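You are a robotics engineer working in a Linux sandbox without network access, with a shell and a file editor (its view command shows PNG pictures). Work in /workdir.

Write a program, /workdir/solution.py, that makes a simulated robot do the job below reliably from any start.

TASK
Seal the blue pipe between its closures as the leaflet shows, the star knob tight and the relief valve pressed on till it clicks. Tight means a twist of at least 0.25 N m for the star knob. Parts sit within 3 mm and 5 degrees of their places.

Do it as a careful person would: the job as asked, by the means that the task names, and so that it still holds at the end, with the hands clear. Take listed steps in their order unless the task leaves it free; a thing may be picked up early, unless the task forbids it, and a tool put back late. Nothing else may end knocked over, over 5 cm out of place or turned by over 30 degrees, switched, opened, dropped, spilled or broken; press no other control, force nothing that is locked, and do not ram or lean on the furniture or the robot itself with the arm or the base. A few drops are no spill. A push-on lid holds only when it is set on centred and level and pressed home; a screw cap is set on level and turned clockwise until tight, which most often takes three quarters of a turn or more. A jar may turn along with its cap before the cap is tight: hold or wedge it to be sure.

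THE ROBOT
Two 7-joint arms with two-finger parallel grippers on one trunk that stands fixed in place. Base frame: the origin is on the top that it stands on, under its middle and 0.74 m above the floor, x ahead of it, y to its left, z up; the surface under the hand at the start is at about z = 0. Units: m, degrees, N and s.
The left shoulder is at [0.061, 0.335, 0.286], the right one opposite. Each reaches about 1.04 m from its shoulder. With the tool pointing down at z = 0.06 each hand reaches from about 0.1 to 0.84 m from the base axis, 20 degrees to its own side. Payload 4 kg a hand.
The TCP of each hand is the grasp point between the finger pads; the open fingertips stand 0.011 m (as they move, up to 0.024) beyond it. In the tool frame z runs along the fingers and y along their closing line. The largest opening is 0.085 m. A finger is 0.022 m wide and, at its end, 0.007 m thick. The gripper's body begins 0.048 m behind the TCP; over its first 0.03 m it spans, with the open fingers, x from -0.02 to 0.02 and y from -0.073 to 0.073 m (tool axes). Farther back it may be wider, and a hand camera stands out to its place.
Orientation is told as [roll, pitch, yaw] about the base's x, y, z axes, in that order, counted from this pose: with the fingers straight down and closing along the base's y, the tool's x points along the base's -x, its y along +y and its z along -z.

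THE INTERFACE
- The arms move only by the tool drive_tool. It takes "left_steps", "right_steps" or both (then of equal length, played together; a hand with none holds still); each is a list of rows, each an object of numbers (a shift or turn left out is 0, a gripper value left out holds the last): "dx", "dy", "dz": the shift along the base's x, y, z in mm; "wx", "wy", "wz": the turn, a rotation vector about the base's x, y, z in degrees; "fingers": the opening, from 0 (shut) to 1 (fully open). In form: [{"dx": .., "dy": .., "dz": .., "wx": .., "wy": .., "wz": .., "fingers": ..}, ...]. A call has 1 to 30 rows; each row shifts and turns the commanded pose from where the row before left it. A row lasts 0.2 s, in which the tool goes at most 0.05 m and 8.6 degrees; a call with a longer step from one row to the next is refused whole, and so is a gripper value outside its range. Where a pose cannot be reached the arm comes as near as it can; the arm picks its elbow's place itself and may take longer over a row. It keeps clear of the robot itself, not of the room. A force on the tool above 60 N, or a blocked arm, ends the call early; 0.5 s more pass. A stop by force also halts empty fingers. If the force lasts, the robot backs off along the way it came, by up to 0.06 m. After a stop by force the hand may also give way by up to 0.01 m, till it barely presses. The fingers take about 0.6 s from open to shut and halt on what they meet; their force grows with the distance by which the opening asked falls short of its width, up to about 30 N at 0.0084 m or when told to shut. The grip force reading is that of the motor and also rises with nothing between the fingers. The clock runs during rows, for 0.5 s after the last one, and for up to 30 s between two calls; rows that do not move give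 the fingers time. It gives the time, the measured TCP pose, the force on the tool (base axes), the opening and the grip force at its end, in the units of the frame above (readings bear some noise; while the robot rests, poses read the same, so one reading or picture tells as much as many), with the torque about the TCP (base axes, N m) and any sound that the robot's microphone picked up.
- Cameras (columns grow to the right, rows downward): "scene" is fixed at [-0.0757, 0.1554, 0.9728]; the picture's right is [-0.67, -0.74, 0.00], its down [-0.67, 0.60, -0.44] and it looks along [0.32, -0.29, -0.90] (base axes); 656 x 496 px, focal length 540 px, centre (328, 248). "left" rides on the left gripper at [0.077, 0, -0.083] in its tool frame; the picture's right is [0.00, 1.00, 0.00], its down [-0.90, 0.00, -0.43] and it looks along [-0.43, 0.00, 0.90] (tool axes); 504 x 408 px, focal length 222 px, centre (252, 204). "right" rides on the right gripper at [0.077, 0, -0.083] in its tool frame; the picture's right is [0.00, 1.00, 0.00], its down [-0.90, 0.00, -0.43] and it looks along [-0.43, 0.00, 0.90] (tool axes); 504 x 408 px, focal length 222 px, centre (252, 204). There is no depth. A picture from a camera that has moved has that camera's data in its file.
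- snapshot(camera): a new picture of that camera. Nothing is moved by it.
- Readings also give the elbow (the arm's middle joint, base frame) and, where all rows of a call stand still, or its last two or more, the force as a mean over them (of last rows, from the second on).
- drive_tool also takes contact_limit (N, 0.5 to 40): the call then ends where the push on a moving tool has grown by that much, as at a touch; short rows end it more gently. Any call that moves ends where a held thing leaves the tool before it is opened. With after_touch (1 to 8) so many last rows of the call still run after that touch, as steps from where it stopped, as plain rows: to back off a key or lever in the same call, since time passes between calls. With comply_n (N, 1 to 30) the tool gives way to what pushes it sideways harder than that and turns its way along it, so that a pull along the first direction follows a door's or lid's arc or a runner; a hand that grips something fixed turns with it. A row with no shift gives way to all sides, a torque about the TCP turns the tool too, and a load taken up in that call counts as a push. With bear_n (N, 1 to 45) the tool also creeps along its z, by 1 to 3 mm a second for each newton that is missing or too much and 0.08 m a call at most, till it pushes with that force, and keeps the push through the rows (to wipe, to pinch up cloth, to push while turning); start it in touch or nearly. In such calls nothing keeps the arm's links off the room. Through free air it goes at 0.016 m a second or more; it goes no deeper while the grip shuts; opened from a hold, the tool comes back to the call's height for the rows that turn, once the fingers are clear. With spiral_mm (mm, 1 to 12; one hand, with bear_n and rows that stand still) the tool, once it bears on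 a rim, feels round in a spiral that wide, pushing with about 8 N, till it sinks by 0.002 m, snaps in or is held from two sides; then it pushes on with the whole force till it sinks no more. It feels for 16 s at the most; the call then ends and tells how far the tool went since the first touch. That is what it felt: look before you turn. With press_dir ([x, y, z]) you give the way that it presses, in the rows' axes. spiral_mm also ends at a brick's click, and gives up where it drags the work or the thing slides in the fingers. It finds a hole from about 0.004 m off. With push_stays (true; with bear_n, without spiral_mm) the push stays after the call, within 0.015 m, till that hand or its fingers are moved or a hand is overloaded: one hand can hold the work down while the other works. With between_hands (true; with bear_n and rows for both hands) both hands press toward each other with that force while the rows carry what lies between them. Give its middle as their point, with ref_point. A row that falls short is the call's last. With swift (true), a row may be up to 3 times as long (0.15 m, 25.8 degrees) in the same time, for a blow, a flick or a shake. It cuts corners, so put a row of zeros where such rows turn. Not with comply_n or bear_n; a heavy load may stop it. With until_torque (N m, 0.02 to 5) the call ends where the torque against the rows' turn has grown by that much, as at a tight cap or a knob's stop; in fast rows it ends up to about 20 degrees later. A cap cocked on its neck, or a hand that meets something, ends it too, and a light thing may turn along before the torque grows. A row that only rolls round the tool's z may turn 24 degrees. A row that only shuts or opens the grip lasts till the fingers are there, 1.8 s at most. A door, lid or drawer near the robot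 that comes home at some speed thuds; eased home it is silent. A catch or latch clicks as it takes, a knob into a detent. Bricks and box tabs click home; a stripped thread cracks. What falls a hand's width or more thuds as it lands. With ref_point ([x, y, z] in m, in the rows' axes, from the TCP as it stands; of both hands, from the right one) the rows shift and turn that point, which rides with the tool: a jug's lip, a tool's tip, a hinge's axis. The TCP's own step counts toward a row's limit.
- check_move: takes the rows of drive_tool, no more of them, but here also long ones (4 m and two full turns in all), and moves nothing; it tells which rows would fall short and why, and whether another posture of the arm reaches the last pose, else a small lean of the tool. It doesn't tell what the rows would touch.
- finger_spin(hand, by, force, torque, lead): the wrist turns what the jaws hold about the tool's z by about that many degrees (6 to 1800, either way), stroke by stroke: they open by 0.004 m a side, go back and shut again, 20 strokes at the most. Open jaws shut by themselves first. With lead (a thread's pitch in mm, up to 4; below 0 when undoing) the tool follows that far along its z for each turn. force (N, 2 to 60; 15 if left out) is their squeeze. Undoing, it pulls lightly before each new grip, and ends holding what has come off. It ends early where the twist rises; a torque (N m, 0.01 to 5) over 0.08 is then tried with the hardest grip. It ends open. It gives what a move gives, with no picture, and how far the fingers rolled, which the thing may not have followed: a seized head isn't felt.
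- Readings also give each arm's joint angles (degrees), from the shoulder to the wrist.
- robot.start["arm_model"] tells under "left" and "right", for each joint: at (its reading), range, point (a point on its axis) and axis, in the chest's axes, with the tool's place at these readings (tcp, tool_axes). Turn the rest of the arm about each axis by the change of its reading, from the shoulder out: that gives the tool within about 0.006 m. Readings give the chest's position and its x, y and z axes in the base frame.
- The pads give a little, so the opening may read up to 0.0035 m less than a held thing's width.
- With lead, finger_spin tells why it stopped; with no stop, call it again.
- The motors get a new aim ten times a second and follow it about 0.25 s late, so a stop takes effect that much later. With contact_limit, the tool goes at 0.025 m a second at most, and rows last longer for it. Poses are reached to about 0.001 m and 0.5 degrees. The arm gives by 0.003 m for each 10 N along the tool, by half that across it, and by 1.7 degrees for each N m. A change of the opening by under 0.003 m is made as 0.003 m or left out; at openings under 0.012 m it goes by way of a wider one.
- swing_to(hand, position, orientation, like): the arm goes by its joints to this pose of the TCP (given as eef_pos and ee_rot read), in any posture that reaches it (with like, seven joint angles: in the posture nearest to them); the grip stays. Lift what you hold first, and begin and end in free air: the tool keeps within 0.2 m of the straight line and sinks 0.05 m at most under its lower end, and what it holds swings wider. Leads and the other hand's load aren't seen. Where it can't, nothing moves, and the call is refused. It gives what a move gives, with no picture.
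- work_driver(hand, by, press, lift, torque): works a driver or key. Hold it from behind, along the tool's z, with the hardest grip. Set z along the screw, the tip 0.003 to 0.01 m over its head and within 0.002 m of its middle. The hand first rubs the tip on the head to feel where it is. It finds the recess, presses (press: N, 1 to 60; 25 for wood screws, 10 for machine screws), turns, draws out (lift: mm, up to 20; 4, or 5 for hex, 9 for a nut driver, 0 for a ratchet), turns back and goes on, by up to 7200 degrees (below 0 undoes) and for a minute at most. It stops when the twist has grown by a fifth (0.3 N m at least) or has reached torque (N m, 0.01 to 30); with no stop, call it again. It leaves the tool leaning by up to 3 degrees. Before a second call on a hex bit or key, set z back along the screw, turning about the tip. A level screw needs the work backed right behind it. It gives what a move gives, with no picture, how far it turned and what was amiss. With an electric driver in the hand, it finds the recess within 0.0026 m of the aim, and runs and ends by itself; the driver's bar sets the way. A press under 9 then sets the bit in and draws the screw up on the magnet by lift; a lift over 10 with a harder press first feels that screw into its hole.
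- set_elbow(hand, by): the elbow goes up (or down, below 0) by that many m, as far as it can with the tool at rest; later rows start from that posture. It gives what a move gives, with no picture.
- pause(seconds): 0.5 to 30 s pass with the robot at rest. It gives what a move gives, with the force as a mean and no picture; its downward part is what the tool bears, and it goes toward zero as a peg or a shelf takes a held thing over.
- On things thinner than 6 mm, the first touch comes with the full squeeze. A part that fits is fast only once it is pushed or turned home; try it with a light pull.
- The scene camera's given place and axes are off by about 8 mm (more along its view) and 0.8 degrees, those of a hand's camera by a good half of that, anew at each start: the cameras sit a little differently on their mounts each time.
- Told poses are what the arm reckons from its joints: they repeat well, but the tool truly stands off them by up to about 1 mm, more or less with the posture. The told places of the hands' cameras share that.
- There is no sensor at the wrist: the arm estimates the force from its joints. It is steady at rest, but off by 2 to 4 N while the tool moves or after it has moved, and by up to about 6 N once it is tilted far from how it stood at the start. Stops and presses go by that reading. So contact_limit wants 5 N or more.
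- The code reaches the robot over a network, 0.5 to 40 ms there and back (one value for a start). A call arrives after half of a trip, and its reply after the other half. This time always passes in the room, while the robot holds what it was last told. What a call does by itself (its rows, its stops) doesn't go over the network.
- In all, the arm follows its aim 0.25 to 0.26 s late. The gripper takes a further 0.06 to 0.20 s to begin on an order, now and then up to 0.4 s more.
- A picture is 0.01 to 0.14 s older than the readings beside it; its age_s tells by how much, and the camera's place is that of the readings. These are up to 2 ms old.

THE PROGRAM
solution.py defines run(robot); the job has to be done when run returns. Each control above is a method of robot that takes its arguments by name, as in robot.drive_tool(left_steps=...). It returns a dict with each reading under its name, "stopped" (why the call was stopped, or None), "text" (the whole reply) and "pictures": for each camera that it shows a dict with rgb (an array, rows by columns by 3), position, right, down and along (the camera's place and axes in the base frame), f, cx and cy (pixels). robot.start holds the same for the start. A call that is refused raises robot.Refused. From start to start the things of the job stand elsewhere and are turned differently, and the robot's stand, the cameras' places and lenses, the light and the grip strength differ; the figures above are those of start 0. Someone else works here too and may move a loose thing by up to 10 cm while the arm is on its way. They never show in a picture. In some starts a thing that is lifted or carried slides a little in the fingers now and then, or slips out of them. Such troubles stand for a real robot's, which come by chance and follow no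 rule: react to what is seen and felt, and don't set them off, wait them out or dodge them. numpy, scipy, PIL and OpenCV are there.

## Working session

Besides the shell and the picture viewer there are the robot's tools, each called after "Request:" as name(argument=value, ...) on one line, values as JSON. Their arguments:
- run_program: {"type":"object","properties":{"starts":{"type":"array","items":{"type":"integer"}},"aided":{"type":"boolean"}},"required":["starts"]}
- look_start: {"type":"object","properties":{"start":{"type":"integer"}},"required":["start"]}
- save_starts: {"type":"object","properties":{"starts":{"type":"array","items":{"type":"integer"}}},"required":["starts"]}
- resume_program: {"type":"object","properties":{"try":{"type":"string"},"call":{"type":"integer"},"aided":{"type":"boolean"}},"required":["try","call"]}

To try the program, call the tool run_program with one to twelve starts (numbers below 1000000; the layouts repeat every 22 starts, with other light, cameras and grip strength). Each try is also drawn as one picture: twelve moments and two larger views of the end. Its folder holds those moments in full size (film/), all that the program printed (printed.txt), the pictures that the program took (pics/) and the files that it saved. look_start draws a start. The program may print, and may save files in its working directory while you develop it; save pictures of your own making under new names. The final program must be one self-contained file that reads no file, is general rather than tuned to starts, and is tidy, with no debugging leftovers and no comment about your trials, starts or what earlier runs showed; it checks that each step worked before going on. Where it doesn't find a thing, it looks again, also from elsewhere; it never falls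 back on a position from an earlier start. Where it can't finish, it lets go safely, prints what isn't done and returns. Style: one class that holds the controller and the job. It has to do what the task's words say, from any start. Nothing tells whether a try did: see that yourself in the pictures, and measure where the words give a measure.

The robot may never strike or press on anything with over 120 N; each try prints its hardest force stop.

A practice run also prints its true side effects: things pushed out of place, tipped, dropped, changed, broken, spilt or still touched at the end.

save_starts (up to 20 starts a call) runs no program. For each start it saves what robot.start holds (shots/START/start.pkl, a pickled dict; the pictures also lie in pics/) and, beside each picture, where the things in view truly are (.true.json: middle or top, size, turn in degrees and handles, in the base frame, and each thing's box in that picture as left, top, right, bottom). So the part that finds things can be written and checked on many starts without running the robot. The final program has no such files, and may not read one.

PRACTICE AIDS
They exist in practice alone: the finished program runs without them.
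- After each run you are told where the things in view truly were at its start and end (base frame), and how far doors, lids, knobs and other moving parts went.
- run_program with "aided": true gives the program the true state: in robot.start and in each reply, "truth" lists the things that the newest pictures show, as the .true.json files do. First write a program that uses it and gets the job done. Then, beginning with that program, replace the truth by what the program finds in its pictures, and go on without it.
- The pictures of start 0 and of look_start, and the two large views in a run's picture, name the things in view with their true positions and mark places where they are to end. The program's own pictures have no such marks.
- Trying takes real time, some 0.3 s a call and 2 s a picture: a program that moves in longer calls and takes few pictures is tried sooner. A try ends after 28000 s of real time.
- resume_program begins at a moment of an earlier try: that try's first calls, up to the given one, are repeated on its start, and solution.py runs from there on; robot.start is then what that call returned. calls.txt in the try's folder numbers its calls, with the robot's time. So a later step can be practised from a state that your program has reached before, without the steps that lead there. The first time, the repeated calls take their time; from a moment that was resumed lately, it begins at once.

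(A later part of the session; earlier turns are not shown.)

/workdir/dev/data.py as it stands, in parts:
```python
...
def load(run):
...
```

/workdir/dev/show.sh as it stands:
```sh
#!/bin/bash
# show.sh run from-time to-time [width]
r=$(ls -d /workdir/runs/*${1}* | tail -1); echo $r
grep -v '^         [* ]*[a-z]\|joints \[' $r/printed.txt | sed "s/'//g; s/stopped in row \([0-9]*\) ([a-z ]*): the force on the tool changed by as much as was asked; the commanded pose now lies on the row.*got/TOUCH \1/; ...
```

```bash
cd /workdir; dev/show.sh 019_start3 160 340 200 | grep -v "drive 1x{d" | cut -c1-220; cat > dev/tr.py <<'E'
import sys,pickle,glob,numpy as np
L=pickle.load(open(glob.glob('/workdir/runs/%s*'%sys.argv[1])[0]+'/log.pkl','rb'))
a,b=int(sys.argv[3]),int(sys.argv[4])
for e in L['log']:
    if a<=e['n']<=b: print(e['n'],[{k:v for k,v in t.items() if k in('centre','turn','tilt','size','yaw') or k not in('name','box','handles')} for t in e['truth'] or [] if sys.argv[2] in t['name']])
E
python3 dev/tr.py 019_start3 seal 8 11; python3 dev/tr.py 019_start3 seal 30 44
```

```text
/workdir/runs/019_start3
 168.7 l drive 30x{dy: 0.01, dz: -5.15} {contact_limit: 8} -> [ 276.5 -344.3 163.7] [-0.1, 30.1, 75.0] F [1.3, 1.1, -3.5] w 20.4 36.9 
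 foot 39.2 (rest 20.0)
 LOOK 34 left 0.3s plate q0.85 s0.51 u2.2 [ 270.3 -330.7] yaw102.0 e[ 0.3 0.3 -0.5] | HELD q[0.56, 0.55, 0.46, 0.53] s0.69 d[-0.1 -0. -0.1] r[-0.1 -0.2 -0. ] e[ 0.4 0.4 -0.7] now e[ 0.3 0.2 -0.8]
 170.3 l drive 5x{dx: 0.13, dy: 0.07, dz: -4.65, wx: 0.02, wy: 0.01} {contact_limit: 10} -> [ 276.9 -344.7 161.3] [0.0, 30.0, 75.0] F [-0.2, 0.2, 0.0] w 20.4 36.0 ["TOUCH 4"]
 foot 36.8 (rest 20.0)
 171.4 l drive 3x{dz: 4.0} -> [ 276.5 -344.4 173.1] [-0.1, 30.1, 74.9] F [-0.9, -0.5, -0.2] w 20.4 37.0 
 LOOK 35 left 0.3s plate q0.88 s0.50 u2.3 [ 269.9 -330.9] yaw101.9 e[-0.1 0.1 -0.5] | HELD q[0.64, 0.64, 0.57, 0.61] s0.69 d[-0. -0. -0.3] r[-0. -0.3 -0. ] e[ 0.4 0.3 -0.1] now e[ 0.3 0.1 -0.4]
 173.4 l drive 7x{dx: 0.02, dy: 0.04, dz: -4.66, wx: 0.02, wy: 0.01} {contact_limit: 10} -> [ 276.9 -344.8 161.3] [0.0, 30.1, 75.0] F [1.7, -0.6, -0.6] w 20.4 36.6 ["TOUCH 6"]
 foot 36.8 (rest 20.0)
 174.5 l drive 3x{dz: 4.0} -> [ 277.1 -344.5 172.7] [-0.1, 30.1, 74.9] F [0.7, 0.3, -3.6] w 20.4 36.6 
 LOOK 36 left 0.3s plate q0.87 s0.50 u2.3 [ 270. -330.8] yaw101.8 e[-0. 0.2 -0.5] | HELD q[0.63, 0.62, 0.57, 0.62] s0.71 d[-0.3 0.1 -0.2] r[-0.2 -0.4 -0.1] e[-0. 0.4 -0.8] now e[-0.1 0. -0.8]
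 178.5 l drive 7x{dx: 0.07, dz: -4.62} {contact_limit: 10} -> [ 277.7 -344.1 160.7] [0.2, 30.0, 75.2] F [-2.5, 1.0, -0.5] w 20.4 37.2 ["TOUCH 6"]
 foot 36.2 (rest 20.0)
 179.6 l drive 3x{dz: 4.0} -> [ 277.9 -343.9 171.4] [0.0, 29.9, 74.9] F [-2.3, -1.8, -2.9] w 20.4 36.7 
 LOOK 37 left 0.3s plate q0.87 s0.49 u2.3 [ 270.2 -330.5] yaw101.8 e[ 0.2 0.5 -0.5] | HELD q[0.67, 0.68, 0.6, 0.67] s0.71 d[0.1 0.1 0.1] r[-0.2 0. -0.1] e[ 0.5 -0.2 -1.1] now e[ 0.7 -0.1 -1.1]
 183.7 l drive 7x{dx: -0.19, dy: 0.01, dz: -4.6, wx: -0.01, wy: 0.03} {contact_limit: 10} -> [ 276.2 -343.9 161.1] [-0.3, 30.0, 74.8] F [0.9, 1.4, 0.2] w 20.4 36.9 ["TOUCH 6"]
 foot 36.6 (rest 20.0)
 184.8 l drive 3x{dz: 4.0} -> [ 276.4 -344.2 172.8] [-0.2, 29.9, 74.9] F [1.0, 1.5, -1.5] w 20.4 36.7 
 LOOK 38 left 0.3s plate q0.86 s0.50 u2.3 [ 270.1 -330.6] yaw101.9 e[ 0.1 0.4 -0.5] | HELD q[0.63, 0.63, 0.56, 0.59] s0.69 d[-0. 0.2 -0.2] r[-0.1 -0.2 -0.1] e[ 0.3 0.7 -0.6] now e[ 0.4 0.5 -0.7]
 188.7 l drive 7x{dx: 0.08, dy: 0.14, dz: -4.7, wx: 0.01, wy: -0.02} {contact_limit: 10} -> [ 277.5 -343.4 160.9] [0.3, 30.2, 75.1] F [0.4, 0.4, 1.1] w 20.4 37.0 ["TOUCH 5"]
 foot 36.5 (rest 20.0)
 189.8 l drive 3x{dz: 4.0} -> [ 277.6 -343.6 173.2] [0.2, 30.2, 75.1] F [0.2, -0.5, -2.8] w 20.4 36.9 
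 LOOK 39 left 0.3s plate q0.85 s0.50 u2.3 [ 270.2 -330.8] yaw101.8 e[ 0.2 0.2 -0.5] | HELD q[0.72, 0.72, 0.63, 0.72] s0.69 d[ 0.3 0.1 -0.1] r[-0. -0. -0.] e[-0.1 -0.3 -0. ] now e[ 0.1 -0.1 -0.2]
 194.0 l drive 7x{dx: -0.04, dy: -0.11, dz: -4.65, wx: -0.02, wy: 0.02} {contact_limit: 10} -> [ 276.8 -344.7 161.1] [0.0, 30.2, 74.7] F [1.8, 3.8, 0.2] w 20.4 36.5 ["TOUCH 6"]
 foot 36.7 (rest 20.0)
 195.1 l drive 3x{dz: 4.0} -> [ 276.6 -344.6 171.2] [0.0, 29.9, 74.8] F [0.7, 4.5, -4.2] w 20.4 36.9 
 LOOK 40 left 0.3s plate q0.83 s0.49 u2.3 [ 270.2 -330.5] yaw101.8 e[ 0.2 0.5 -0.5] | HELD q[0.58, 0.58, 0.55, 0.55] s0.69 d[-0. 0. -0.4] r[-0.1 -0.4 -0. ] e[0.4 0.4 0. ] now e[ 0.4 0.2 -0.3]
 199.4 l drive 7x{dx: -0.04, dy: 0.2, dz: -4.59, wx: 0.05, wy: 0.02} {contact_limit: 10} -> [ 276.4 -343.6 144. ] [-0.4, 30.3, 74.6] F [4.5, -5.2, 4.3] w 20.4 36.7 
 foot 19.6 (rest 20.0)
 200.9 l drive 1x{fingers: 0.39} -> [ 276.2 -344. 144.1] [-0.5, 30.3, 74.5] F [0.2, 1.1, 0.3] w 33.6 0.1 
 LOOK 41 left 0.2s plate q0.72 s0.68 u1.5 [ 270.4 -330.8] yaw101.8 e[ 0.4 0.2 -0.5]
 SEAT filler core foot 21.7 (rest 20.0, home 20.0) q0.62 s1.00
 203.1 l drive 6x{dz: 19.29} -> [ 274.3 -339.1 254.2] [0.1, 29.4, 74.8] F [0.0, 1.7, -0.7] w 33.1 0.1 
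STEP pipe 203.1
 PLAN pipe [ 59.3 -143.1 60. ] left cost 1.20 pick 0.06 drop 0.20 tilt 30 slant 30 [ 70. 36.1 0. 101.8 -39.1 52.2 122.3]
 206.0 l drive 1x{fingers: 1.0} -> [ 274.9 -339.7 253.9] [0.6, 29.7, 75.1] F [-1.4, 1.1, -1.2] w 85.2 0.0 
 209.1 l swing_to dev3 -> [ 66.2 -141.3 360.3] [-0.2, 30.0, 15.0] F [-0.9, 0.1, -2.6] w 85.2 0.1 
 LOOK 42 left 0.3s plate q0.84 s0.45 u5.8 [ 270.2 -330.4] yaw101.6 e[ 0.2 0.6 -0.5]
 210.7 l drive 4x{dx: -0.13, dy: 0.14, dz: -23.89, wx: 0.04, wy: 0.01, wz: -0.03} -> [ 66. -140.4 264.3] [0.2, 30.2, 15.0] F [0.1, 0.0, 0.5] w 85.2 0.2 
 LOOK 43 left 0.2s noplate [(0.78, 0.13)]
 211.9 l drive 1x{fingers: 0.68} -> [ 65.4 -140.5 264.5] [0.1, 30.1, 15.0] F [0.4, 0.6, 0.8] w 58.3 0.0 
 213.0 l drive 3x{dx: 0.12, dy: 0.2, dz: -26.58, wx: -0.02, wy: -0.04, wz: 0.02} -> [ 66.5 -140. 184.7] [0.2, 30.2, 15.1] F [-0.5, -0.8, -0.8] w 58.3 0.0 
 LOOK 44 left 0.2s noplate [(0.77, 0.04)]
 216.2 l drive 2x{dx: -0.17, dy: -0.5, dz: -29.97, wx: -0.06, wy: -0.12} {contact_limit: 12} -> [ 65.7 -141.1 124. ] [0.2, 29.6, 15.1] F [-0.5, -0.7, 1.2] w 58.3 0.1 
 LOOK 45 left 0.1s noplate [(0.33, 0.0)]
 218.6 l drive 1x{fingers: 0.0} -> [ 65.9 -141.1 125.4] [-0.5, 30.1, 14.8] F [-0.3, 1.3, -1.7] w 40.0 36.7 
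 221.7 l drive 13x{dz: 18.81} -> [ 65.7 -140.5 370. ] [-0.5, 30.1, 14.8] F [0.3, 0.5, -0.4] w 40.0 36.7 
 LOOK 46 left 0.3s noplate [(0.86, 0.16)] | HELD q[0.82, 0.82, 0.81, 0.84] s0.71 d[-0.4 -0.1 0.7] r[-0.1 -0.2 -0. ] e[ 0. -0.9 -1.2] now e[ 0.1 -0.8 -0.4]
 226.1 l swing_to dev0 -> [ 289.4 -317.5 396.5] [-0.1, 32.1, 87.7] F [-0.1, 0.3, -1.3] w 40.0 36.5 
 227.1 l swing_to dev1 -> [ 274.7 -346. 360.7] [0.1, 30.1, 90.3] F [0.5, 0.3, -0.5] w 40.0 36.6 
 LOOK 47 left 0.3s plate q0.87 s0.34 u5.5 [ 268.2 -331. ] yaw102.0 e[-1.8 -0. -0.5] | HELD q[0.92, 0.92, 0.88, 0.91] s0.70 d[-0.1 -0.1 0.9] r[-0.1 0.2 -0. ] e[ 0.7 -0.4 -0.6] now e[0.6 0. 0.3]
 228.5 l drive 2x{dx: 0.1, dy: 0.29, dz: -20.15, wx: 0.05, wy: -0.04} -> [ 275.6 -344.5 320.7] [0.1, 30.0, 90.2] F [-0.5, 1.9, -2.7] w 39.6 35.6 
 LOOK 48 left 0.2s plate q0.92 s0.35 u4.9 [ 269.3 -330.6] yaw101.8 e[-0.7 0.4 -0.5] | HELD q[0.87, 0.86, 0.86, 0.89] s0.71 d[-0.5 0.1 0.7] r[-0.2 0.5 -0.1] e[ 0.4 0.2 -0.5] now e[0.5 0.1 0.3]
 235.9 l drive 30x{dx: 0.01, dy: 0.02, dz: -4.91} {contact_limit: 8} -> [ 274.1 -345.9 172.7] [0.1, 30.0, 90.3] F [-0.4, 0.0, -0.8] w 39.6 35.6 
 foot 47.3 (rest 28.0)
 LOOK 49 left 0.2s plate q0.83 s0.56 u2.1 [ 269.9 -330.4] yaw101.8 e[-0.1 0.6 -0.5] | HELD q[0.9, 0.91, 0.87, 0.9] s0.71 d[-0.1 -0.3 0.9] r[0.1 0.9 0. ] e[ 0.3 -0.1 -0.5] now e[0. 0.2 0.3]
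 238.4 l drive 5x{dx: -0.02, dy: 0.02, dz: -4.68, wx: -0.02, wy: 0.09} {contact_limit: 10} -> [ 275.2 -345.6 153. ] [-0.2, 30.0, 90.2] F [-0.5, -0.1, 4.7] w 39.6 36.1 
 foot 27.6 (rest 28.0)
 239.7 l drive 1x{fingers: 0.61} -> [ 275.5 -345.5 152.8] [0.0, 30.0, 90.2] F [-0.4, -1.5, -1.0] w 51.6 0.0 
 LOOK 50 left 0.2s plate q0.71 s0.83 u1.3 [ 270.3 -330.5] yaw101.7 e[ 0.3 0.5 -0.5]
 SEAT pipe foot 27.1 (rest 28.0, home 28.0) q0.96 s1.00
 241.6 l drive 6x{dz: 17.46} -> [ 275.2 -344.9 254.4] [0.0, 30.0, 90.2] F [0.9, 1.2, -1.6] w 51.6 0.1 
STEP upper seal 241.6
 PLAN upper seal [ 359.5 -500.9 8. ] right cost 1.23 pick 0.18 drop 0.39 tilt 15 slant 15 [-29.9 40.2 0. 110.6 -0. 44.2 0. ]
 245.8 l swing_to dev0 -> [287.4 -67.5 372.4] [-0.1, 0.1, 89.3] F [0.6, 1.2, -1.4] w 51.6 0.0 
 246.5 r drive 1x{fingers: 1.0} -> [ 344.3 -404.7 776.7] [-43.2, -33.7, 44.7] F [0.8, -1.8, -1.8] w 85.2 0.0 
 250.5 r swing_to dev8 -> [ 438.7 -485.7 516.2] [-17.7, 6.9, 89.1] F [1.5, -0.6, -0.4] w 85.2 0.0 
 254.6 r swing_to dev0 -> [ 359.7 -501.5 268.6] [0.0, -15.0, 150.0] F [0.9, 0.5, -0.6] w 85.2 0.1 
 LOOK 51 right 0.5s plate q0.72 s0.85 u2.7 [ 270.8 -331.3] yaw101.2 e[ 0.8 -0.3 -0.5]
 256.4 r drive 4x{dx: 0.01, dy: -0.23, dz: -23.69} -> [ 359.6 -501. 173.8] [0.0, -15.2, 150.0] F [-0.7, 0.0, -0.4] w 85.2 0.1 
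 LOOK 52 right 0.4s plate q0.79 s0.47 u4.9 [ 270.2 -329.9] yaw101.7 e[ 0.2 1.1 -0.5]
 257.9 r drive 1x{fingers: 0.68} -> [ 359.5 -501. 174.1] [0.0, -15.0, 150.0] F [-0.6, 0.0, -0.5] w 58.0 0.1 
 259.0 r drive 3x{dx: -0.01, dy: -0.22, dz: -26.76} -> [ 359.2 -502.3 93.5] [0.0, -15.2, 150.0] F [-0.8, 0.5, -1.4] w 58.0 0.0 
 LOOK 53 right 0.3s noplate [(0.72, 0.21)]
 262.1 r drive 2x{dx: -0.13, dy: 0.34, dz: -29.84, wx: -0.05, wy: -0.09} {contact_limit: 12} -> [ 359.3 -501. 33.9] [0.0, -15.1, 150.0] F [0.9, -0.2, -0.1] w 58.0 0.1 
 LOOK 54 right 0.4s noplate [(0.82, 0.03)]
 264.5 r drive 1x{fingers: 0.39} -> [ 360.1 -502.7 34.5] [0.0, -15.0, 150.0] F [1.3, 0.2, -1.3] w 33.6 4.7 
Setback: the seal slipped out of the hand
 268.8 l drive 1x{fingers: 0.65} -> [287.4 -67.8 372.2] [-0.1, 0.1, 89.2] F [0.7, 1.1, -1.0] w 54.8 0.0 
 269.7 r drive 1x{fingers: 0.65} -> [ 360. -502.4 281. ] [0.0, -14.9, 150.0] F [0.9, -1.0, -1.6] w 54.8 0.1 
 LOOK 55 scene 0.6s noplate [(0.23, 0.79), (0.33, 0.38)]
STEP upper seal 269.7
 275.1 r swing_to dev4 -> [ 341.4 -507.4 286. ] [14.8, 0.1, 69.2] F [1.3, -1.6, -1.5] w 54.8 0.0 
 279.9 r swing_to dev1 -> [ 322.8 -512.1 290.6] [0.1, 14.8, -11.4] F [0.2, 0.6, -1.4] w 54.8 0.0 
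 LOOK 56 right 0.3s plate q0.57 s0.78 u2.4 [ 271.3 -331.7] yaw100.8 e[ 1.3 -0.7 -0.5]
 PLAN upper seal [ 360.6 -504.6 8. ] right cost 1.08 pick 0.18 drop 0.39 tilt 15 slant 15 [-30.3 40.4 0. 110. 0.1 44.5 0.3]
 282.3 r drive 1x{fingers: 1.0} -> [ 322.9 -512.1 290.7] [0.1, 14.8, -11.4] F [0.3, 0.7, -1.3] w 84.8 0.0 
 287.1 r swing_to dev1 -> [ 341.6 -508.4 280.4] [14.8, 0.0, 69.1] F [0.3, 0.2, 0.1] w 84.8 0.1 
 291.9 r swing_to dev1 -> [ 360.8 -504.8 269. ] [-0.1, -15.0, 150.1] F [-0.8, -1.4, -0.3] w 84.8 0.0 
 LOOK 57 right 0.5s plate q0.68 s0.85 u2.7 [ 269.5 -330.3] yaw101.3 e[-0.5 0.7 -0.5]
 293.6 r drive 4x{dx: -0.52, dy: 0.24, dz: -23.79, wx: -0.02, wy: 0.01, wz: -0.02} -> [ 358.9 -503.3 173.8] [0.0, -15.1, 150.0] F [-0.4, -0.2, -0.5] w 84.8 0.0 
 LOOK 58 right 0.4s plate q0.77 s0.48 u4.9 [ 270.3 -330. ] yaw101.8 e[ 0.3 1. -0.5]
 295.1 r drive 1x{fingers: 0.68} -> [ 358.6 -503.5 173.8] [0.0, -15.0, 150.0] F [-0.5, -0.3, -0.7] w 58.0 0.1 
 296.2 r drive 3x{dx: 0.23, dy: -0.19, dz: -26.66} -> [ 358.9 -504.1 93.2] [0.0, -15.1, 150.0] F [-0.2, 0.3, -0.4] w 58.0 0.1 
 LOOK 59 right 0.3s noplate [(0.71, 0.21)]
 299.4 r drive 2x{dx: -0.09, dy: -0.16, dz: -29.69, wx: -0.02, wy: -0.04} {contact_limit: 12} -> [ 358.4 -504.8 34.2] [0.0, -15.0, 150.0] F [0.8, -0.2, -0.4] w 58.0 0.1 
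 LOOK 60 right 0.4s noplate [(0.81, 0.03)]
 301.8 r drive 1x{fingers: 0.39} -> [ 360. -505. 33.8] [0.0, -15.0, 150.0] F [-0.3, 0.1, 1.5] w 31.9 4.8 
Setback: the seal slipped out of the hand
 304.2 l drive 1x{fingers: 0.65} -> [287.4 -67.8 372.2] [-0.1, 0.1, 89.2] F [0.8, 1.0, -0.9] w 54.8 0.1 
 305.3 r drive 1x{fingers: 0.65} -> [ 359.8 -504.9 156.3] [0.0, -14.7, 150.0] F [-0.6, 0.0, -1.6] w 55.2 0.0 
 307.0 r drive 6x{dz: 16.67} -> [ 359.8 -504.8 255.8] [0.0, -14.6, 150.0] F [0.2, 0.9, -1.3] w 55.2 0.1 
 LOOK 61 scene 0.5s noplate [(0.24, 0.79), (0.17, 0.92)]
STEP upper seal 307.0
 308.9 r swing_to dev1 -> [ 432.3 -541.5 275.2] [0.1, -0.2, 162.5] F [0.1, -1.1, -0.8] w 55.2 0.1 
 LOOK 62 right 0.2s plate q0.71 s0.36 u7.5 [ 269.6 -329.7] yaw101.9 e[-0.4 1.3 -0.5]
 PLAN upper seal [ 357.5 -502.7 8. ] right cost 1.02 pick 0.17 drop 0.39 tilt 15 slant 15 [-30.3 40.2 0. 110.8 0.1 44.1 0.2]
 311.5 r drive 1x{fingers: 1.0} -> [ 432.3 -541.2 276.1] [0.1, -0.2, 162.9] F [0.2, -1.8, -1.9] w 85.2 0.1 
 313.0 r swing_to dev1 -> [ 357.1 -502.8 268.6] [-0.1, -15.0, 149.9] F [1.4, -0.6, -2.1] w 85.2 0.0 
 LOOK 63 right 0.5s plate q0.73 s0.85 u2.7 [ 269.8 -330.5] yaw101.5 e[-0.2 0.5 -0.5]
 315.0 r drive 4x{dx: 0.16, dy: 0.07, dz: -23.69, wx: -0.02, wy: 0.01, wz: 0.03} -> [ 358.6 -502.1 174.1] [-0.1, -15.0, 150.0] F [1.2, 0.1, -1.3] w 85.2 0.1 
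 LOOK 64 right 0.4s plate q0.77 s0.47 u4.9 [ 270.7 -330.4] yaw101.4 e[ 0.7 0.6 -0.5]
 316.5 r drive 1x{fingers: 0.68} -> [ 358.5 -502.1 174.2] [-0.1, -15.0, 150.0] F [1.1, 0.1, -1.3] w 58.3 0.0 
 317.6 r drive 3x{dx: -0.01, dy: -0.25, dz: -26.79, wx: -0.03, wy: 0.02, wz: 0.01} -> [ 357.9 -502.7 93.5] [0.3, -15.0, 149.9] F [0.6, -0.9, 0.4] w 58.3 0.0 
 LOOK 65 right 0.3s noplate [(0.69, 0.21)]
 320.8 r drive 2x{dx: -0.18, dy: -0.3, dz: -29.84, wx: 0.13, wy: -0.07, wz: 0.01} {contact_limit: 12} -> [ 357.8 -503.6 34.2] [0.3, -14.9, 149.9] F [-0.5, 0.2, 0.4] w 58.3 0.1 
 LOOK 66 right 0.4s noplate [(0.83, 0.03)]
 322.9 r drive 1x{fingers: 0.39} -> [ 358.7 -503.2 34.4] [-0.5, -14.9, 150.1] F [-0.8, 0.7, 0.0] w 32.4 4.8 
 326.0 r drive 13x{dz: 19.0} -> [ 358.8 -503.1 280.8] [-0.5, -14.8, 150.1] F [-0.3, -0.8, -1.6] w 32.4 4.8 
 LOOK 67 right 0.2s plate q0.69 s0.75 u3.1 [ 270. -330.6] yaw101.7 e[-0. 0.4 -0.5] | HELD q[0.88, 0.88, 0.91, 0.82] s0.81 d[-0.4 -0. -0.2] r[-0.1 -0.5 0. ] e[-0.2 0.2 -0.3] now e[ 0.1 -0. -0.6]
 328.0 r swing_to dev7 -> [ 274.7 -351.8 269.5] [-0.1, -14.9, 164.9] F [0.6, -1.1, -1.2] w 32.4 4.5 
 LOOK 68 right 0.2s plate q0.76 s0.92 u1.6 [ 269.3 -330.9] yaw101.6 e[-0.7 0.1 -0.5] | HELD q[0.87, 0.87, 0.9, 0.78] s0.81 d[-0.3 0. -0.2] r[-0.1 -0.3 0. ] e[-0.4 0.2 0.4] now e[-0.1 0.2 0.1]
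 329.9 r drive 2x{dx: 0.07, dy: -0.08, dz: -20.05, wx: -0.09, wy: 0.03} -> [ 273.4 -352.9 228.8] [0.4, -15.5, 165.0] F [-1.1, 0.3, -0.3] w 32.4 4.1 
 LOOK 69 right 0.1s plate q0.76 s0.86 u1.6 [ 269.7 -330.9] yaw101.6 e[-0.3 0.1 -0.5] | HELD q[0.87, 0.87, 0.89, 0.78] s0.81 d[-0.4 0. -0.1] r[-0.1 -0.3 0. ] e[-0.2 0.4 0.1] now e[ 0.1 0.4 -0.1]
 332.7 r drive 7x{dx: 0.03, dy: 0.02, dz: -4.99, wy: 0.06} {contact_limit: 8} -> [ 273.8 -352.8 194.6] [0.1, -14.9, 164.8] F [-0.1, -1.1, 0.7] w 38.4 24.2 
 foot 160.2 (rest 140.0)
 LOOK 70 right 0.1s plate q0.74 s0.73 u1.7 [ 268.6 -330.8] yaw101.5 e[-1.4 0.2 -0.5] | HELD q[0.66, 0.66, 0.68, 0.63] s0.83 d[-0.2 0.1 -0.5] r[-0.2 -0.1 0. ] e[-0.1 0.1 -0.2] now e[-0.1 0.1 -0.8]
 335.3 r drive 5x{dx: -0.01, dy: -0.06, dz: -4.92, wx: 0.03, wy: -0.03} {contact_limit: 10} -> [ 273.3 -352.2 173.4] [0.0, -15.0, 164.9] F [0.8, 0.3, 0.9] w 38.4 25.9 ["TOUCH 5"]
 foot 139.0 (rest 140.0)
 336.2 r drive 1x{fingers: 0.61} -> [ 273.2 -352.2 173.4] [0.0, -15.0, 164.9] F [0.4, 0.3, 0.4] w 52.0 0.1 
 LOOK 71 right 0.1s plate q0.70 s0.93 u1.3 [ 269.9 -330.7] yaw101.6 e[-0.1 0.3 -0.5]
 SEAT upper seal foot 139.3 (rest 140.0, home 140.0) q0.62 s1.00
 337.9 r drive 5x{dz: 16.68} -> [ 273. -352.3 257.1] [0.0, -14.9, 164.9] F [1.3, -0.8, -2.7] w 52.0 0.2 
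STEP top closure 337.9
 PLAN top closure [ 416. -556.5 10. ] right cost 1.00 pick 0.08 drop 0.30 tilt 15 slant 15 [-22.6 42.5 0. 106.5 22.3 39. 49.2]
8 [{'centre': [0.274, -0.354, 0.204], 'size': [0.04, 0.04, 0.016], 'yaw': -62.0, 'tilt': 5, 'foot_top_z': [0.194, 0.213]}, {'centre': [0.36, -0.502, 0.008], 'size': [0.04, 0.04, 0.016], 'yaw': -64.0, 'tilt': 180, 'foot_top_z': [0.0, 0.016]}]
9 [{'centre': [0.28, -0.352, 0.031], 'size': [0.04, 0.04, 0.016], 'yaw': -38.0, 'tilt': 10, 'foot_top_z': [0.019, 0.044]}, {'centre': [0.36, -0.502, 0.008], 'size': [0.04, 0.04, 0.016], 'yaw': -64.0, 'tilt': 180, 'foot_top_z': [0.0, 0.016]}]
10 [{'centre': [0.28, -0.352, 0.031], 'size': [0.04, 0.04, 0.016], 'yaw': -38.0, 'tilt': 10, 'foot_top_z': [0.019, 0.044]}, {'centre': [0.36, -0.502, 0.008], 'size': [0.04, 0.04, 0.016], 'yaw': -64.0, 'tilt': 180, 'foot_top_z': [0.0, 0.016]}]
11 [{'centre': [0.28, -0.352, 0.031], 'size': [0.04, 0.04, 0.016], 'yaw': -38.0, 'tilt': 10, 'foot_top_z': [0.019, 0.044]}, {'centre': [0.36, -0.502, 0.008], 'size': [0.04, 0.04, 0.016], 'yaw': -64.0, 'tilt': 180, 'foot_top_z': [0.0, 0.016]}]
30 [{'centre': [0.279, -0.352, 0.031], 'size': [0.04, 0.04, 0.016], 'yaw': -40.0, 'tilt': 8, 'foot_top_z': [0.019, 0.043]}, {'centre': [0.36, -0.502, 0.008], 'size': [0.04, 0.04, 0.016], 'yaw': -64.0, 'tilt': 180, 'foot_top_z': [0.0, 0.016]}]
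31 [{'centre': [0.279, -0.352, 0.031], 'size': [0.04, 0.04, 0.016], 'yaw': -40.0, 'tilt': 8, 'foot_top_z': [0.019, 0.043]}, {'centre': [0.36, -0.502, 0.008], 'size': [0.04, 0.04, 0.016], 'yaw': -64.0, 'tilt': 180, 'foot_top_z': [0.0, 0.016]}]
32 [{'centre': [0.279, -0.352, 0.031], 'size': [0.04, 0.04, 0.016], 'yaw': -40.0, 'tilt': 8, 'foot_top_z': [0.019, 0.043]}, {'centre': [0.36, -0.502, 0.008], 'size': [0.04, 0.04, 0.016], 'yaw': -64.0, 'tilt': 180, 'foot_top_z': [0.0, 0.016]}]
33 [{'centre': [0.279, -0.352, 0.031], 'size': [0.04, 0.04, 0.016], 'yaw': -40.0, 'tilt': 8, 'foot_top_z': [0.019, 0.043]}, {'centre': [0.36, -0.502, 0.008], 'size': [0.04, 0.04, 0.016], 'yaw': -64.0, 'tilt': 180, 'foot_top_z': [0.0, 0.016]}]
34 [{'centre': [0.279, -0.352, 0.031], 'size': [0.04, 0.04, 0.016], 'yaw': -40.0, 'tilt': 8, 'foot_top_z': [0.019, 0.043]}, {'centre': [0.36, -0.502, 0.008], 'size': [0.04, 0.04, 0.016], 'yaw': -64.0, 'tilt': 180, 'foot_top_z': [0.0, 0.016]}]
35 [{'centre': [0.279, -0.352, 0.031], 'size': [0.04, 0.04, 0.016], 'yaw': -40.0, 'tilt': 8, 'foot_top_z': [0.019, 0.043]}, {'centre': [0.36, -0.502, 0.008], 'size': [0.04, 0.04, 0.016], 'yaw': -64.0, 'tilt': 180, 'foot_top_z': [0.0, 0.016]}]
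36 [{'centre': [0.278, -0.352, 0.031], 'size': [0.04, 0.04, 0.016], 'yaw': -41.0, 'tilt': 8, 'foot_top_z': [0.019, 0.043]}, {'centre': [0.36, -0.502, 0.008], 'size': [0.04, 0.04, 0.016], 'yaw': -64.0, 'tilt': 180, 'foot_top_z': [0.0, 0.016]}]
37 [{'centre': [0.278, -0.352, 0.031], 'size': [0.04, 0.04, 0.016], 'yaw': -41.0, 'tilt': 8, 'foot_top_z': [0.019, 0.042]}, {'centre': [0.36, -0.502, 0.008], 'size': [0.04, 0.04, 0.016], 'yaw': -64.0, 'tilt': 180, 'foot_top_z': [0.0, 0.016]}]
38 [{'centre': [0.278, -0.353, 0.031], 'size': [0.04, 0.04, 0.016], 'yaw': -41.0, 'tilt': 8, 'foot_top_z': [0.019, 0.042]}, {'centre': [0.36, -0.502, 0.008], 'size': [0.04, 0.04, 0.016], 'yaw': -64.0, 'tilt': 180, 'foot_top_z': [0.0, 0.016]}]
39 [{'centre': [0.278, -0.353, 0.031], 'size': [0.04, 0.04, 0.016], 'yaw': -41.0, 'tilt': 8, 'foot_top_z': [0.019, 0.042]}, {'centre': [0.36, -0.502, 0.008], 'size': [0.04, 0.04, 0.016], 'yaw': -64.0, 'tilt': 180, 'foot_top_z': [0.0, 0.016]}]
40 [{'centre': [0.278, -0.353, 0.031], 'size': [0.04, 0.04, 0.016], 'yaw': -41.0, 'tilt': 8, 'foot_top_z': [0.019, 0.042]}, {'centre': [0.36, -0.502, 0.008], 'size': [0.04, 0.04, 0.016], 'yaw': -64.0, 'tilt': 180, 'foot_top_z': [0.0, 0.016]}]
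41 [{'centre': [0.275, -0.353, 0.03], 'size': [0.04, 0.04, 0.016], 'yaw': -42.0, 'tilt': 5, 'foot_top_z': [0.019, 0.04]}, {'centre': [0.36, -0.502, 0.008], 'size': [0.04, 0.04, 0.016], 'yaw': -64.0, 'tilt': 180, 'foot_top_z': [0.0, 0.016]}]
42 [{'centre': [0.275, -0.353, 0.03], 'size': [0.04, 0.04, 0.016], 'yaw': -42.0, 'tilt': 5, 'foot_top_z': [0.019, 0.04]}, {'centre': [0.36, -0.502, 0.008], 'size': [0.04, 0.04, 0.016], 'yaw': -64.0, 'tilt': 180, 'foot_top_z': [0.0, 0.016]}]
43 [{'centre': [0.275, -0.353, 0.03], 'size': [0.04, 0.04, 0.016], 'yaw': -42.0, 'tilt': 5, 'foot_top_z': [0.019, 0.04]}, {'centre': [0.36, -0.502, 0.008], 'size': [0.04, 0.04, 0.016], 'yaw': -64.0, 'tilt': 180, 'foot_top_z': [0.0, 0.016]}]
44 [{'centre': [0.275, -0.353, 0.03], 'size': [0.04, 0.04, 0.016], 'yaw': -42.0, 'tilt': 5, 'foot_top_z': [0.019, 0.04]}, {'centre': [0.36, -0.502, 0.008], 'size': [0.04, 0.04, 0.016], 'yaw': -64.0, 'tilt': 180, 'foot_top_z': [0.0, 0.016]}]
```

```bash
cd /workdir; dev/show.sh 019_start1 0 45 220 | grep -v "drive 1x{d"; dev/show.sh 019_start1 484 570 260 | grep -v "drive 1x{d" ; python3 dev/tr.py 019_start1 valve 70 84
```

```text
/workdir/runs/019_start1
 LOOK 0 scene 1.1s plate q0.56 s1.00 u26.9 [184.6 103.5] yaw102.1 e[ 5.6 23.5 -0.5]
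 LOOK 0 left 0.5s noplate [(0.0, 0.0)]
 LOOK 0 right 0.4s noplate [(0.0, 0.0), (0.09, 0.96)]
 5.1 r swing_to dev0 -> [232. 77.4 295.5] [0.1, 29.9, -31.4] F [3.3, -2.3, 1.3] w 85.3 0.0 
 LOOK 1 right 0.6s plate q0.91 s1.00 u1.6 [178.9 79.1] yaw104.1 e[-0.1 -0.9 -0.5]
 8.3 r swing_to dev2 -> [257.9 -52. 303.8] [0.0, 30.0, 7.2] F [-0.7, -0.1, 0.1] w 85.3 0.1 
 LOOK 2 right 0.5s plate q0.91 s0.96 u1.9 [178.7 79.4] yaw104.1 e[-0.3 -0.6 -0.5]
STEP lower seal 8.3
 PLAN lower seal [203.5 -81. 8. ] none None
 PLAN lower seal [164.7 233.3 8. ] right cost 2.17 pick 0.52 drop 0.49 tilt 38 slant 38 [ 41.1 56.6 -30.6 97.3 -30. 24.4 -75.3]
 11.6 r drive 1x{fingers: 1.0} -> [257.8 -51.9 303.8] [-0.1, 30.0, 7.1] F [-0.7, -0.1, 0.1] w 85.3 0.2 
 15.2 r swing_to dev0 -> [235.5 24.2 289.1] [-21.6, 22.2, -53.9] F [1.6, -3.1, 2.2] w 85.3 0.1 
 18.7 r swing_to dev0 -> [212. 96.3 278. ] [-32.2, 2.5, -107.6] F [1.0, -2.7, 0.1] w 85.3 0.0 
 22.2 r swing_to dev2 -> [189.6 165.2 271.8] [-27.5, -22.6, -160.1] F [1.9, -2.5, 1.1] w 85.3 0.1 
 25.7 r swing_to dev2 -> [170.4 227.3 268.3] [-0.1, -37.9, 134.8] F [1.0, -3.3, -0.1] w 85.3 0.1 
 LOOK 3 right 0.6s noplate [(0.0, 0.0), (0.11, 1.0)]
 27.6 r drive 4x{dx: -0.02, dy: 0.08, dz: -23.69, wy: 0.03, wz: 0.07} -> [169.9 227.9 173.6] [0.1, -38.0, 135.1] F [2.1, -3.5, 0.9] w 85.3 0.1 
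 LOOK 4 right 0.4s noplate [(0.84, 0.03)]
 29.1 r drive 1x{fingers: 0.58} -> [169.9 227.8 173.8] [0.0, -37.9, 135.1] F [1.9, -3.8, 0.9] w 49.1 0.1 
 30.3 r drive 3x{dx: 0.19, dy: 0.15, dz: -26.76, wx: 0.02, wy: 0.02, wz: -0.03} -> [171.1 228.5 93.3] [0.1, -38.0, 135.0] F [0.8, -2.1, 1.1] w 49.1 0.1 
 LOOK 5 right 0.3s plate q0.66 s0.34 u2.5 [178. 79.1] yaw103.9 e[-1. -0.9 -0.5]
 33.5 r drive 2x{dx: -0.46, dy: 0.02, dz: -29.88, wx: 0.03, wy: -0.03, wz: -0.03} {contact_limit: 12} -> [169.8 228.9 33.5] [0.0, -38.0, 135.0] F [0.8, -3.7, 2.4] w 49.1 0.1 
 LOOK 6 right 0.2s noplate [(0.62, 0.11)]
Setback: the seal is not where it was
 34.4 l drive 1x{fingers: 1.0} -> [503.6 325.9 301. ] [0.0, -0.1, 0.0] F [-0.4, 0.0, 0.2] w 85.3 0.1 
 35.3 r drive 1x{fingers: 0.65} -> [169.8 228.8 33.8] [0.0, -38.0, 135.1] F [0.7, -3.9, 2.3] w 55.2 0.0 
 38.2 r drive 12x{dz: 18.55} -> [169.4 228.4 255.8] [0.0, -37.8, 135.1] F [2.4, -2.5, -0.3] w 55.2 0.2 
 LOOK 7 scene 0.7s plate q0.55 s0.97 u27.8 [184.7 103.6] yaw102.2 e[ 5.7 23.6 -0.5]
STEP lower seal 38.2
 43.6 r swing_to dev1 -> [153.3 206.4 278.8] [-34.4, -1.4, -133.7] F [0.4, -1.5, -0.5] w 55.2 0.1 
/workdir/runs/019_start1
 484.3 r drive 3x{dz: 17.11} -> [185.1 58.5 255.5] [0.4, -1.2, -133.2] F [3.6, -2.3, -0.9] w 54.4 0.1 
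STEP relief valve 484.3
 PLAN relief valve [ 245.8 -163.2 11. ] left cost 2.42 pick 0.14 drop 0.61 tilt 35 slant 55 [ 48.1 54.6 0. 87.5 -42.6 55.6 133.6]
 486.9 r swing_to dev4 -> [ 59. -115.7 437.6] [-1.0, 2.3, -116.9] F [2.7, -2.7, -1.5] w 54.4 0.0 
 488.0 l drive 1x{fingers: 1.0} -> [362.3 247.8 369.6] [0.0, 0.2, -159.9] F [-0.2, -2.6, -1.4] w 85.3 0.0 
 492.4 l swing_to dev4 -> [353.5 34.8 319.3] [14.4, 4.1, 113.1] F [-0.3, 0.5, -0.9] w 85.3 0.0 
 496.9 l swing_to dev3 -> [ 261.3 -154.2 262.8] [0.2, 34.9, 28.9] F [-0.9, 0.2, -3.2] w 85.3 0.1 
 LOOK 64 left 0.2s plate q0.90 s0.27 u8.1 [180.1 80.6] yaw103.8 e[ 1.1 0.6 -0.5]
 498.6 l drive 4x{dx: 0.09, dy: 0.01, dz: -23.74, wx: -0.05, wz: -0.05} -> [ 261.3 -154.8 167.4] [0.0, 34.9, 28.3] F [-0.9, 1.7, -2.8] w 85.3 0.0 
 LOOK 65 left 0.2s plate q0.88 s0.18 u10.9 [179.9 80.4] yaw103.7 e[ 0.9 0.4 -0.5]
 499.9 l drive 1x{fingers: 0.46} -> [ 261.4 -154.4 167.6] [-0.3, 35.2, 28.1] F [-0.6, 0.9, -3.1] w 39.3 0.0 
 501.2 l drive 3x{dx: 0.09, dy: 0.08, dz: -26.58, wx: 0.1, wy: -0.02, wz: 0.22} -> [ 261.9 -153.9 87.9] [0.4, 34.9, 29.2] F [-0.9, 0.7, -2.0] w 39.3 0.1 
 LOOK 66 left 0.0s noplate [(0.75, 0.14)]
 504.1 l drive 3x{dx: -0.05, dy: -0.04, dz: -20.01, wx: -0.11, wy: -0.02} {contact_limit: 12} -> [ 262. -154.3 28. ] [-0.2, 35.0, 28.9] F [-2.0, 1.0, -3.4] w 39.3 0.0 
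 LOOK 67 left 0.0s noplate [(0.0, 0.0)]
 505.3 l drive 1x{fingers: 0.0} -> [ 261.9 -154.2 27.8] [-0.2, 35.0, 28.9] F [-1.9, 1.2, -3.3] w 20.8 35.5 
 508.2 l drive 12x{dz: 19.55} -> [ 262.2 -154.3 262.7] [-0.2, 35.0, 28.9] F [-0.9, 1.6, -4.5] w 20.8 35.3 
 LOOK 68 left 0.1s plate q0.92 s0.58 u3.7 [179.1 79.6] yaw104.0 e[ 0.1 -0.4 -0.5] | HELD q[0.82, 0.82, 0.81, 0.81] s0.82 d[-0.7 -0. 1.5] r[-0. 0.3 0. ] e[-0.4 -0.1 -1.7] now e[-0.2 0.1 -0.1]
 511.8 l swing_to dev1 -> [274.4 -28.6 266.1] [38.0, 13.5, 99.9] F [-0.9, 1.3, -3.9] w 20.8 35.4 
 515.1 l swing_to dev0 -> [242.1 74.3 278.9] [38.8, -30.1, 151.1] F [-0.9, 0.4, -4.6] w 20.8 35.5 
 517.1 l swing_to dev1 -> [197.7 128.6 274.8] [13.5, -51.8, -167.0] F [-1.5, 1.4, -3.7] w 20.8 35.9 
 518.2 l swing_to dev0 -> [179.7 143.7 272.1] [0.0, -55.1, -150.2] F [-1.4, 2.1, -4.4] w 20.8 36.1 
 LOOK 69 left 0.1s plate q0.46 s1.00 u3.3 [-104.3 125.4] yaw0.0 e[-283.3 45.4 -0.5] | HELD q[0.66, 0.67, 0.68, 0.66] s0.83 d[-1.8 -0.1 3.7] r[ 0.1 -1. -0.1] e[-3.5 -1.6 -0.1] ADOPT now e[-3.5 -1.6 -0.1]
Setback: the base plate was moved
 519.7 r drive 1x{fingers: 0.65} -> [ 59. -115.5 437.5] [-1.0, 2.2, -116.9] F [2.7, -2.6, -1.0] w 54.4 0.0 
 LOOK 70 scene 0.1s plate q0.58 s1.00 u27.1 [183.3 109.7] yaw102.3 e[ 4.3 29.7 -0.5]
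STEP relief valve 519.7
 520.9 l swing_to dev0 -> [188.8 177. 273.4] [0.0, -53.9, -149.8] F [-2.3, 1.3, -4.2] w 20.8 35.9 
 LOOK 71 left 0.1s noplate [(0.29, 0.08), (0.37, 0.65)] | HELD q[0.72, 0.72, 0.73, 0.71] s0.83 d[-0.5 0.1 0.8] r[ 0.1 -0.2 -0.1] e[-4.8 -2.8 -0.3] now e[-4. -2.2 -0.3]
 522.9 l drive 7x{dy: -0.05, dz: -26.11, wx: -0.02, wy: 0.01} -> [188.3 176.3 90.5] [0.7, -54.1, -150.4] F [0.0, 0.6, -3.9] w 20.8 36.0 
 LOOK 72 left 0.1s plate q0.59 s0.80 u2.5 [178.6 78.1] yaw104.5 e[-0.4 -1.9 -0.5] | HELD q[0.68, 0.68, 0.69, 0.68] s0.83 d[-0.5 0. 0.7] r[ 0. -0.3 -0. ] e[-4.2 -2.5 -1.1] now e[-3.5 -2.1 -1.1]
Setback: the base plate was moved
 525.4 l drive 10x{dz: 18.86} -> [188.7 177.1 280. ] [0.7, -54.0, -150.5] F [-1.5, 1.6, -5.4] w 20.8 35.6 
 526.1 r drive 1x{fingers: 0.65} -> [ 59. -115.5 437.5] [-1.0, 2.2, -116.9] F [2.6, -2.6, -1.0] w 54.4 0.1 
 LOOK 73 scene 0.1s plate q0.61 s0.89 u30.3 [183.2 109.9] yaw102.3 e[ 4.2 29.9 -0.5]
 527.8 l swing_to dev0 -> [319.2 139. 273.5] [0.0, -54.1, -119.9] F [-1.3, 0.1, -2.8] w 20.8 35.4 
 LOOK 74 left 0.0s plate q0.62 s0.60 u3.2 [179.5 79.6] yaw104.0 e[ 0.5 -0.4 -0.5] | HELD q[0.69, 0.69, 0.69, 0.69] s0.83 d[-0. 0.1 -0.4] r[-0. 0.1 0. ] e[-2. -2.6 -0.9] now e[-2.2 -2.8 -1.1]
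 529.8 l drive 7x{dx: -0.12, dy: -0.07, dz: -29.98, wy: -0.02} -> [317.4 138. 62.6] [0.0, -54.2, -120.0] F [0.3, -0.1, -1.8] w 20.8 35.9 
 533.0 l drive 6x{dx: -0.05, dy: 0.02, dz: -4.35, wx: -0.02, wy: -0.01, wz: 0.02} {contact_limit: 6} -> [318. 138.4 38.2] [0.0, -54.1, -119.5] F [-0.3, -1.1, -0.6] w 20.8 35.6 
 533.9 l drive 1x{fingers: 0.39} -> [318.2 138.3 37.1] [-0.1, -54.1, -119.5] F [-0.3, -0.7, -2.7] w 33.6 0.0 
 LOOK 75 left 0.0s plate q0.44 s0.72 u15.1 [174.7 77. ] yaw105.9 e[-4.3 -3. -0.5]
 536.8 l drive 12x{dz: 19.02} -> [317.8 138.8 265.8] [0.0, -54.0, -119.5] F [-0.1, 0.6, -2.7] w 33.6 0.0 
STEP relief valve 536.8
 PLAN relief valve [308.1 120.7 20. ] right cost 1.33 pick 0.15 drop 0.58 tilt 15 slant 15 [69.9 46.2 -0. 89.7 19.9 48.4 66.2]
 541.8 l swing_to dev2 -> [502.9 448. 372.3] [-0.1, -0.2, -129.7] F [0.0, -0.5, -0.4] w 33.6 0.1 
 542.9 r drive 1x{fingers: 1.0} -> [ 59. -115.5 437.5] [-1.0, 2.2, -116.9] F [2.5, -2.6, -1.0] w 85.3 0.0 
 546.1 r swing_to dev1 -> [166.5 26.5 391.6] [6.5, -3.5, -75.0] F [-0.3, -0.9, -1.0] w 85.3 0.1 
 549.4 r swing_to dev3 -> [307.9 120.9 286.7] [-0.2, -14.9, -30.0] F [2.7, 0.2, 2.0] w 85.3 0.0 
 LOOK 76 right 0.0s noplate [(0.56, 0.31)]
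 550.7 r drive 4x{dx: 0.3, dy: 0.64, dz: -23.7, wx: 0.03, wy: -0.05, wz: 0.01} -> [309.5 123.1 192. ] [0.1, -15.0, -30.2] F [5.0, -1.0, 1.3] w 85.3 0.0 
 LOOK 77 right 0.0s noplate [(0.89, 0.15)]
 551.9 r drive 1x{fingers: 0.46} -> [308.9 123.3 191.9] [0.1, -14.9, -29.8] F [4.8, -2.0, 1.2] w 39.7 0.1 
 553.2 r drive 3x{dx: 0.12, dy: 0.13, dz: -26.67, wx: -0.04, wy: -0.01, wz: -0.08} -> [309. 124. 111.6] [0.2, -15.1, -30.4] F [1.6, -1.7, 2.0] w 39.7 0.0 
 LOOK 78 right 0.0s noplate [(0.76, 0.08)]
 556.1 r drive 2x{dx: -0.38, dy: 0.06, dz: -29.85, wx: -0.06, wy: 0.09, wz: 0.17} {contact_limit: 12} -> [308.5 123.5 52.3] [0.0, -15.1, -29.8] F [0.0, -0.8, 2.7] w 39.7 0.0 
 LOOK 79 right 0.0s noplate [(0.69, 0.04)]
 558.0 r drive 1x{fingers: 0.0} -> [308.2 124.9 52.2] [0.1, -15.1, -30.3] F [1.6, -1.0, 2.5] w 22.1 36.0 
 561.1 r drive 13x{dz: 18.49} -> [307.9 124.2 292.5] [0.0, -15.1, -30.3] F [3.6, -0.2, 0.0] w 22.1 35.8 
 LOOK 80 right 0.0s noplate [(0.55, 0.31)] | HELD q[0.51, 0.5, 0.54, 0.47] s0.78 d[-1.2 -0. 1.5] r[ 0.3 -1.2 -0.1] e[-0.3 0.1 -0.8] now e[-1.6 0.9 0.3]
 562.0 l swing_to dev2 -> [502.9 447.6 372.1] [-0.2, -0.2, -130.3] F [-0.6, -0.5, -1.3] w 33.6 0.0 
 563.5 r swing_to dev2 -> [164.9 136.2 287.4] [0.1, -15.0, -29.9] F [1.7, -0.4, 0.4] w 22.1 35.5 
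 LOOK 81 right 0.0s plate q0.73 s0.86 u1.9 [179.3 78.6] yaw104.0 e[ 0.3 -1.4 -0.5] | HELD q[0.53, 0.55, 0.55, 0.54] s0.78 d[-1.1 -0. 0.8] r[ 0. -1. -0.] e[-0.5 -0.6 -0.3] now e[-1.6 -0. 0.2]
 566.2 r drive 7x{dx: 0.04, dy: -0.02, dz: -26.13, wx: -0.01, wy: 0.01} -> [165. 135.4 104.4] [-0.1, -15.1, -29.9] F [1.8, 0.6, 1.2] w 22.1 35.7 
 LOOK 82 right 0.0s plate q0.64 s0.62 u1.8 [179.2 78.3] yaw103.9 e[ 0.2 -1.7 -0.5] | HELD q[0.54, 0.53, 0.52, 0.47] s0.78 d[-1.2 0. 1.6] r[-0. -1.2 0. ] e[-0.1 -0.7 -1.1] now e[-1.5 0.1 0.2]
 568.1 r drive 5x{dx: -0.03, dy: -0.1, dz: -4.84, wx: 0.03, wy: 0.01} {contact_limit: 10} -> [165.1 135.6 85.7] [-0.1, -15.1, -30.0] F [1.7, 0.2, 2.0] w 22.1 35.3 ["TOUCH 5"]
 foot 33.5 (rest 32.0)
 569.0 r drive 1x{fingers: 0.39} -> [165.1 135.5 85.6] [-0.1, -15.1, -30.0] F [1.6, -0.2, 2.2] w 33.6 0.0 
 LOOK 83 right 0.0s plate q0.55 s0.63 u1.7 [179.3 78.7] yaw103.8 e[ 0.3 -1.3 -0.5]
 SEAT relief valve foot 32.8 (rest 32.0, home 26.0) q0.58 s1.00
 570.0 r drive 2x{dz: 19.7} -> [164.7 134.3 125.3] [-0.1, -15.0, -30.0] F [2.5, -0.6, -1.0] w 33.6 0.0 
70 [{'centre': [0.165, 0.135, 0.261], 'size': [0.022, 0.022, 0.04], 'yaw': 31.0, 'tilt': 0, 'foot_top_z': [0.241, 0.281]}]
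71 [{'centre': [0.175, 0.169, 0.255], 'size': [0.022, 0.022, 0.04], 'yaw': 31.0, 'tilt': 1, 'foot_top_z': [0.235, 0.275]}]
72 [{'centre': [0.174, 0.168, 0.073], 'size': [0.022, 0.022, 0.04], 'yaw': 31.0, 'tilt': 1, 'foot_top_z': [0.052, 0.093]}]
73 [{'centre': [0.175, 0.169, 0.262], 'size': [0.022, 0.022, 0.04], 'yaw': 31.0, 'tilt': 1, 'foot_top_z': [0.242, 0.282]}]
74 [{'centre': [0.311, 0.124, 0.256], 'size': [0.022, 0.022, 0.04], 'yaw': 61.0, 'tilt': 1, 'foot_top_z': [0.235, 0.276]}]
75 [{'centre': [0.31, 0.124, 0.02], 'size': [0.022, 0.022, 0.04], 'yaw': 61.0, 'tilt': 0, 'foot_top_z': [0.0, 0.04]}]
76 [{'centre': [0.31, 0.124, 0.02], 'size': [0.022, 0.022, 0.04], 'yaw': 61.0, 'tilt': 0, 'foot_top_z': [0.0, 0.04]}]
77 [{'centre': [0.31, 0.124, 0.02], 'size': [0.022, 0.022, 0.04], 'yaw': 61.0, 'tilt': 0, 'foot_top_z': [0.0, 0.04]}]
78 [{'centre': [0.31, 0.124, 0.02], 'size': [0.022, 0.022, 0.04], 'yaw': 61.0, 'tilt': 0, 'foot_top_z': [0.0, 0.04]}]
79 [{'centre': [0.31, 0.124, 0.02], 'size': [0.022, 0.022, 0.04], 'yaw': 61.0, 'tilt': 0, 'foot_top_z': [0.0, 0.04]}]
80 [{'centre': [0.31, 0.123, 0.26], 'size': [0.022, 0.022, 0.04], 'yaw': 62.0, 'tilt': 0, 'foot_top_z': [0.24, 0.28]}]
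81 [{'centre': [0.167, 0.136, 0.255], 'size': [0.022, 0.022, 0.04], 'yaw': 62.0, 'tilt': 0, 'foot_top_z': [0.235, 0.275]}]
82 [{'centre': [0.167, 0.135, 0.072], 'size': [0.022, 0.022, 0.04], 'yaw': 62.0, 'tilt': 0, 'foot_top_z': [0.052, 0.092]}]
83 [{'centre': [0.166, 0.135, 0.054], 'size': [0.022, 0.022, 0.04], 'yaw': 62.0, 'tilt': 3, 'foot_top_z': [0.033, 0.074]}]
84 [{'centre': [0.165, 0.136, 0.048], 'size': [0.022, 0.022, 0.04], 'yaw': 62.0, 'tilt': 2, 'foot_top_z': [0.028, 0.069]}]
```

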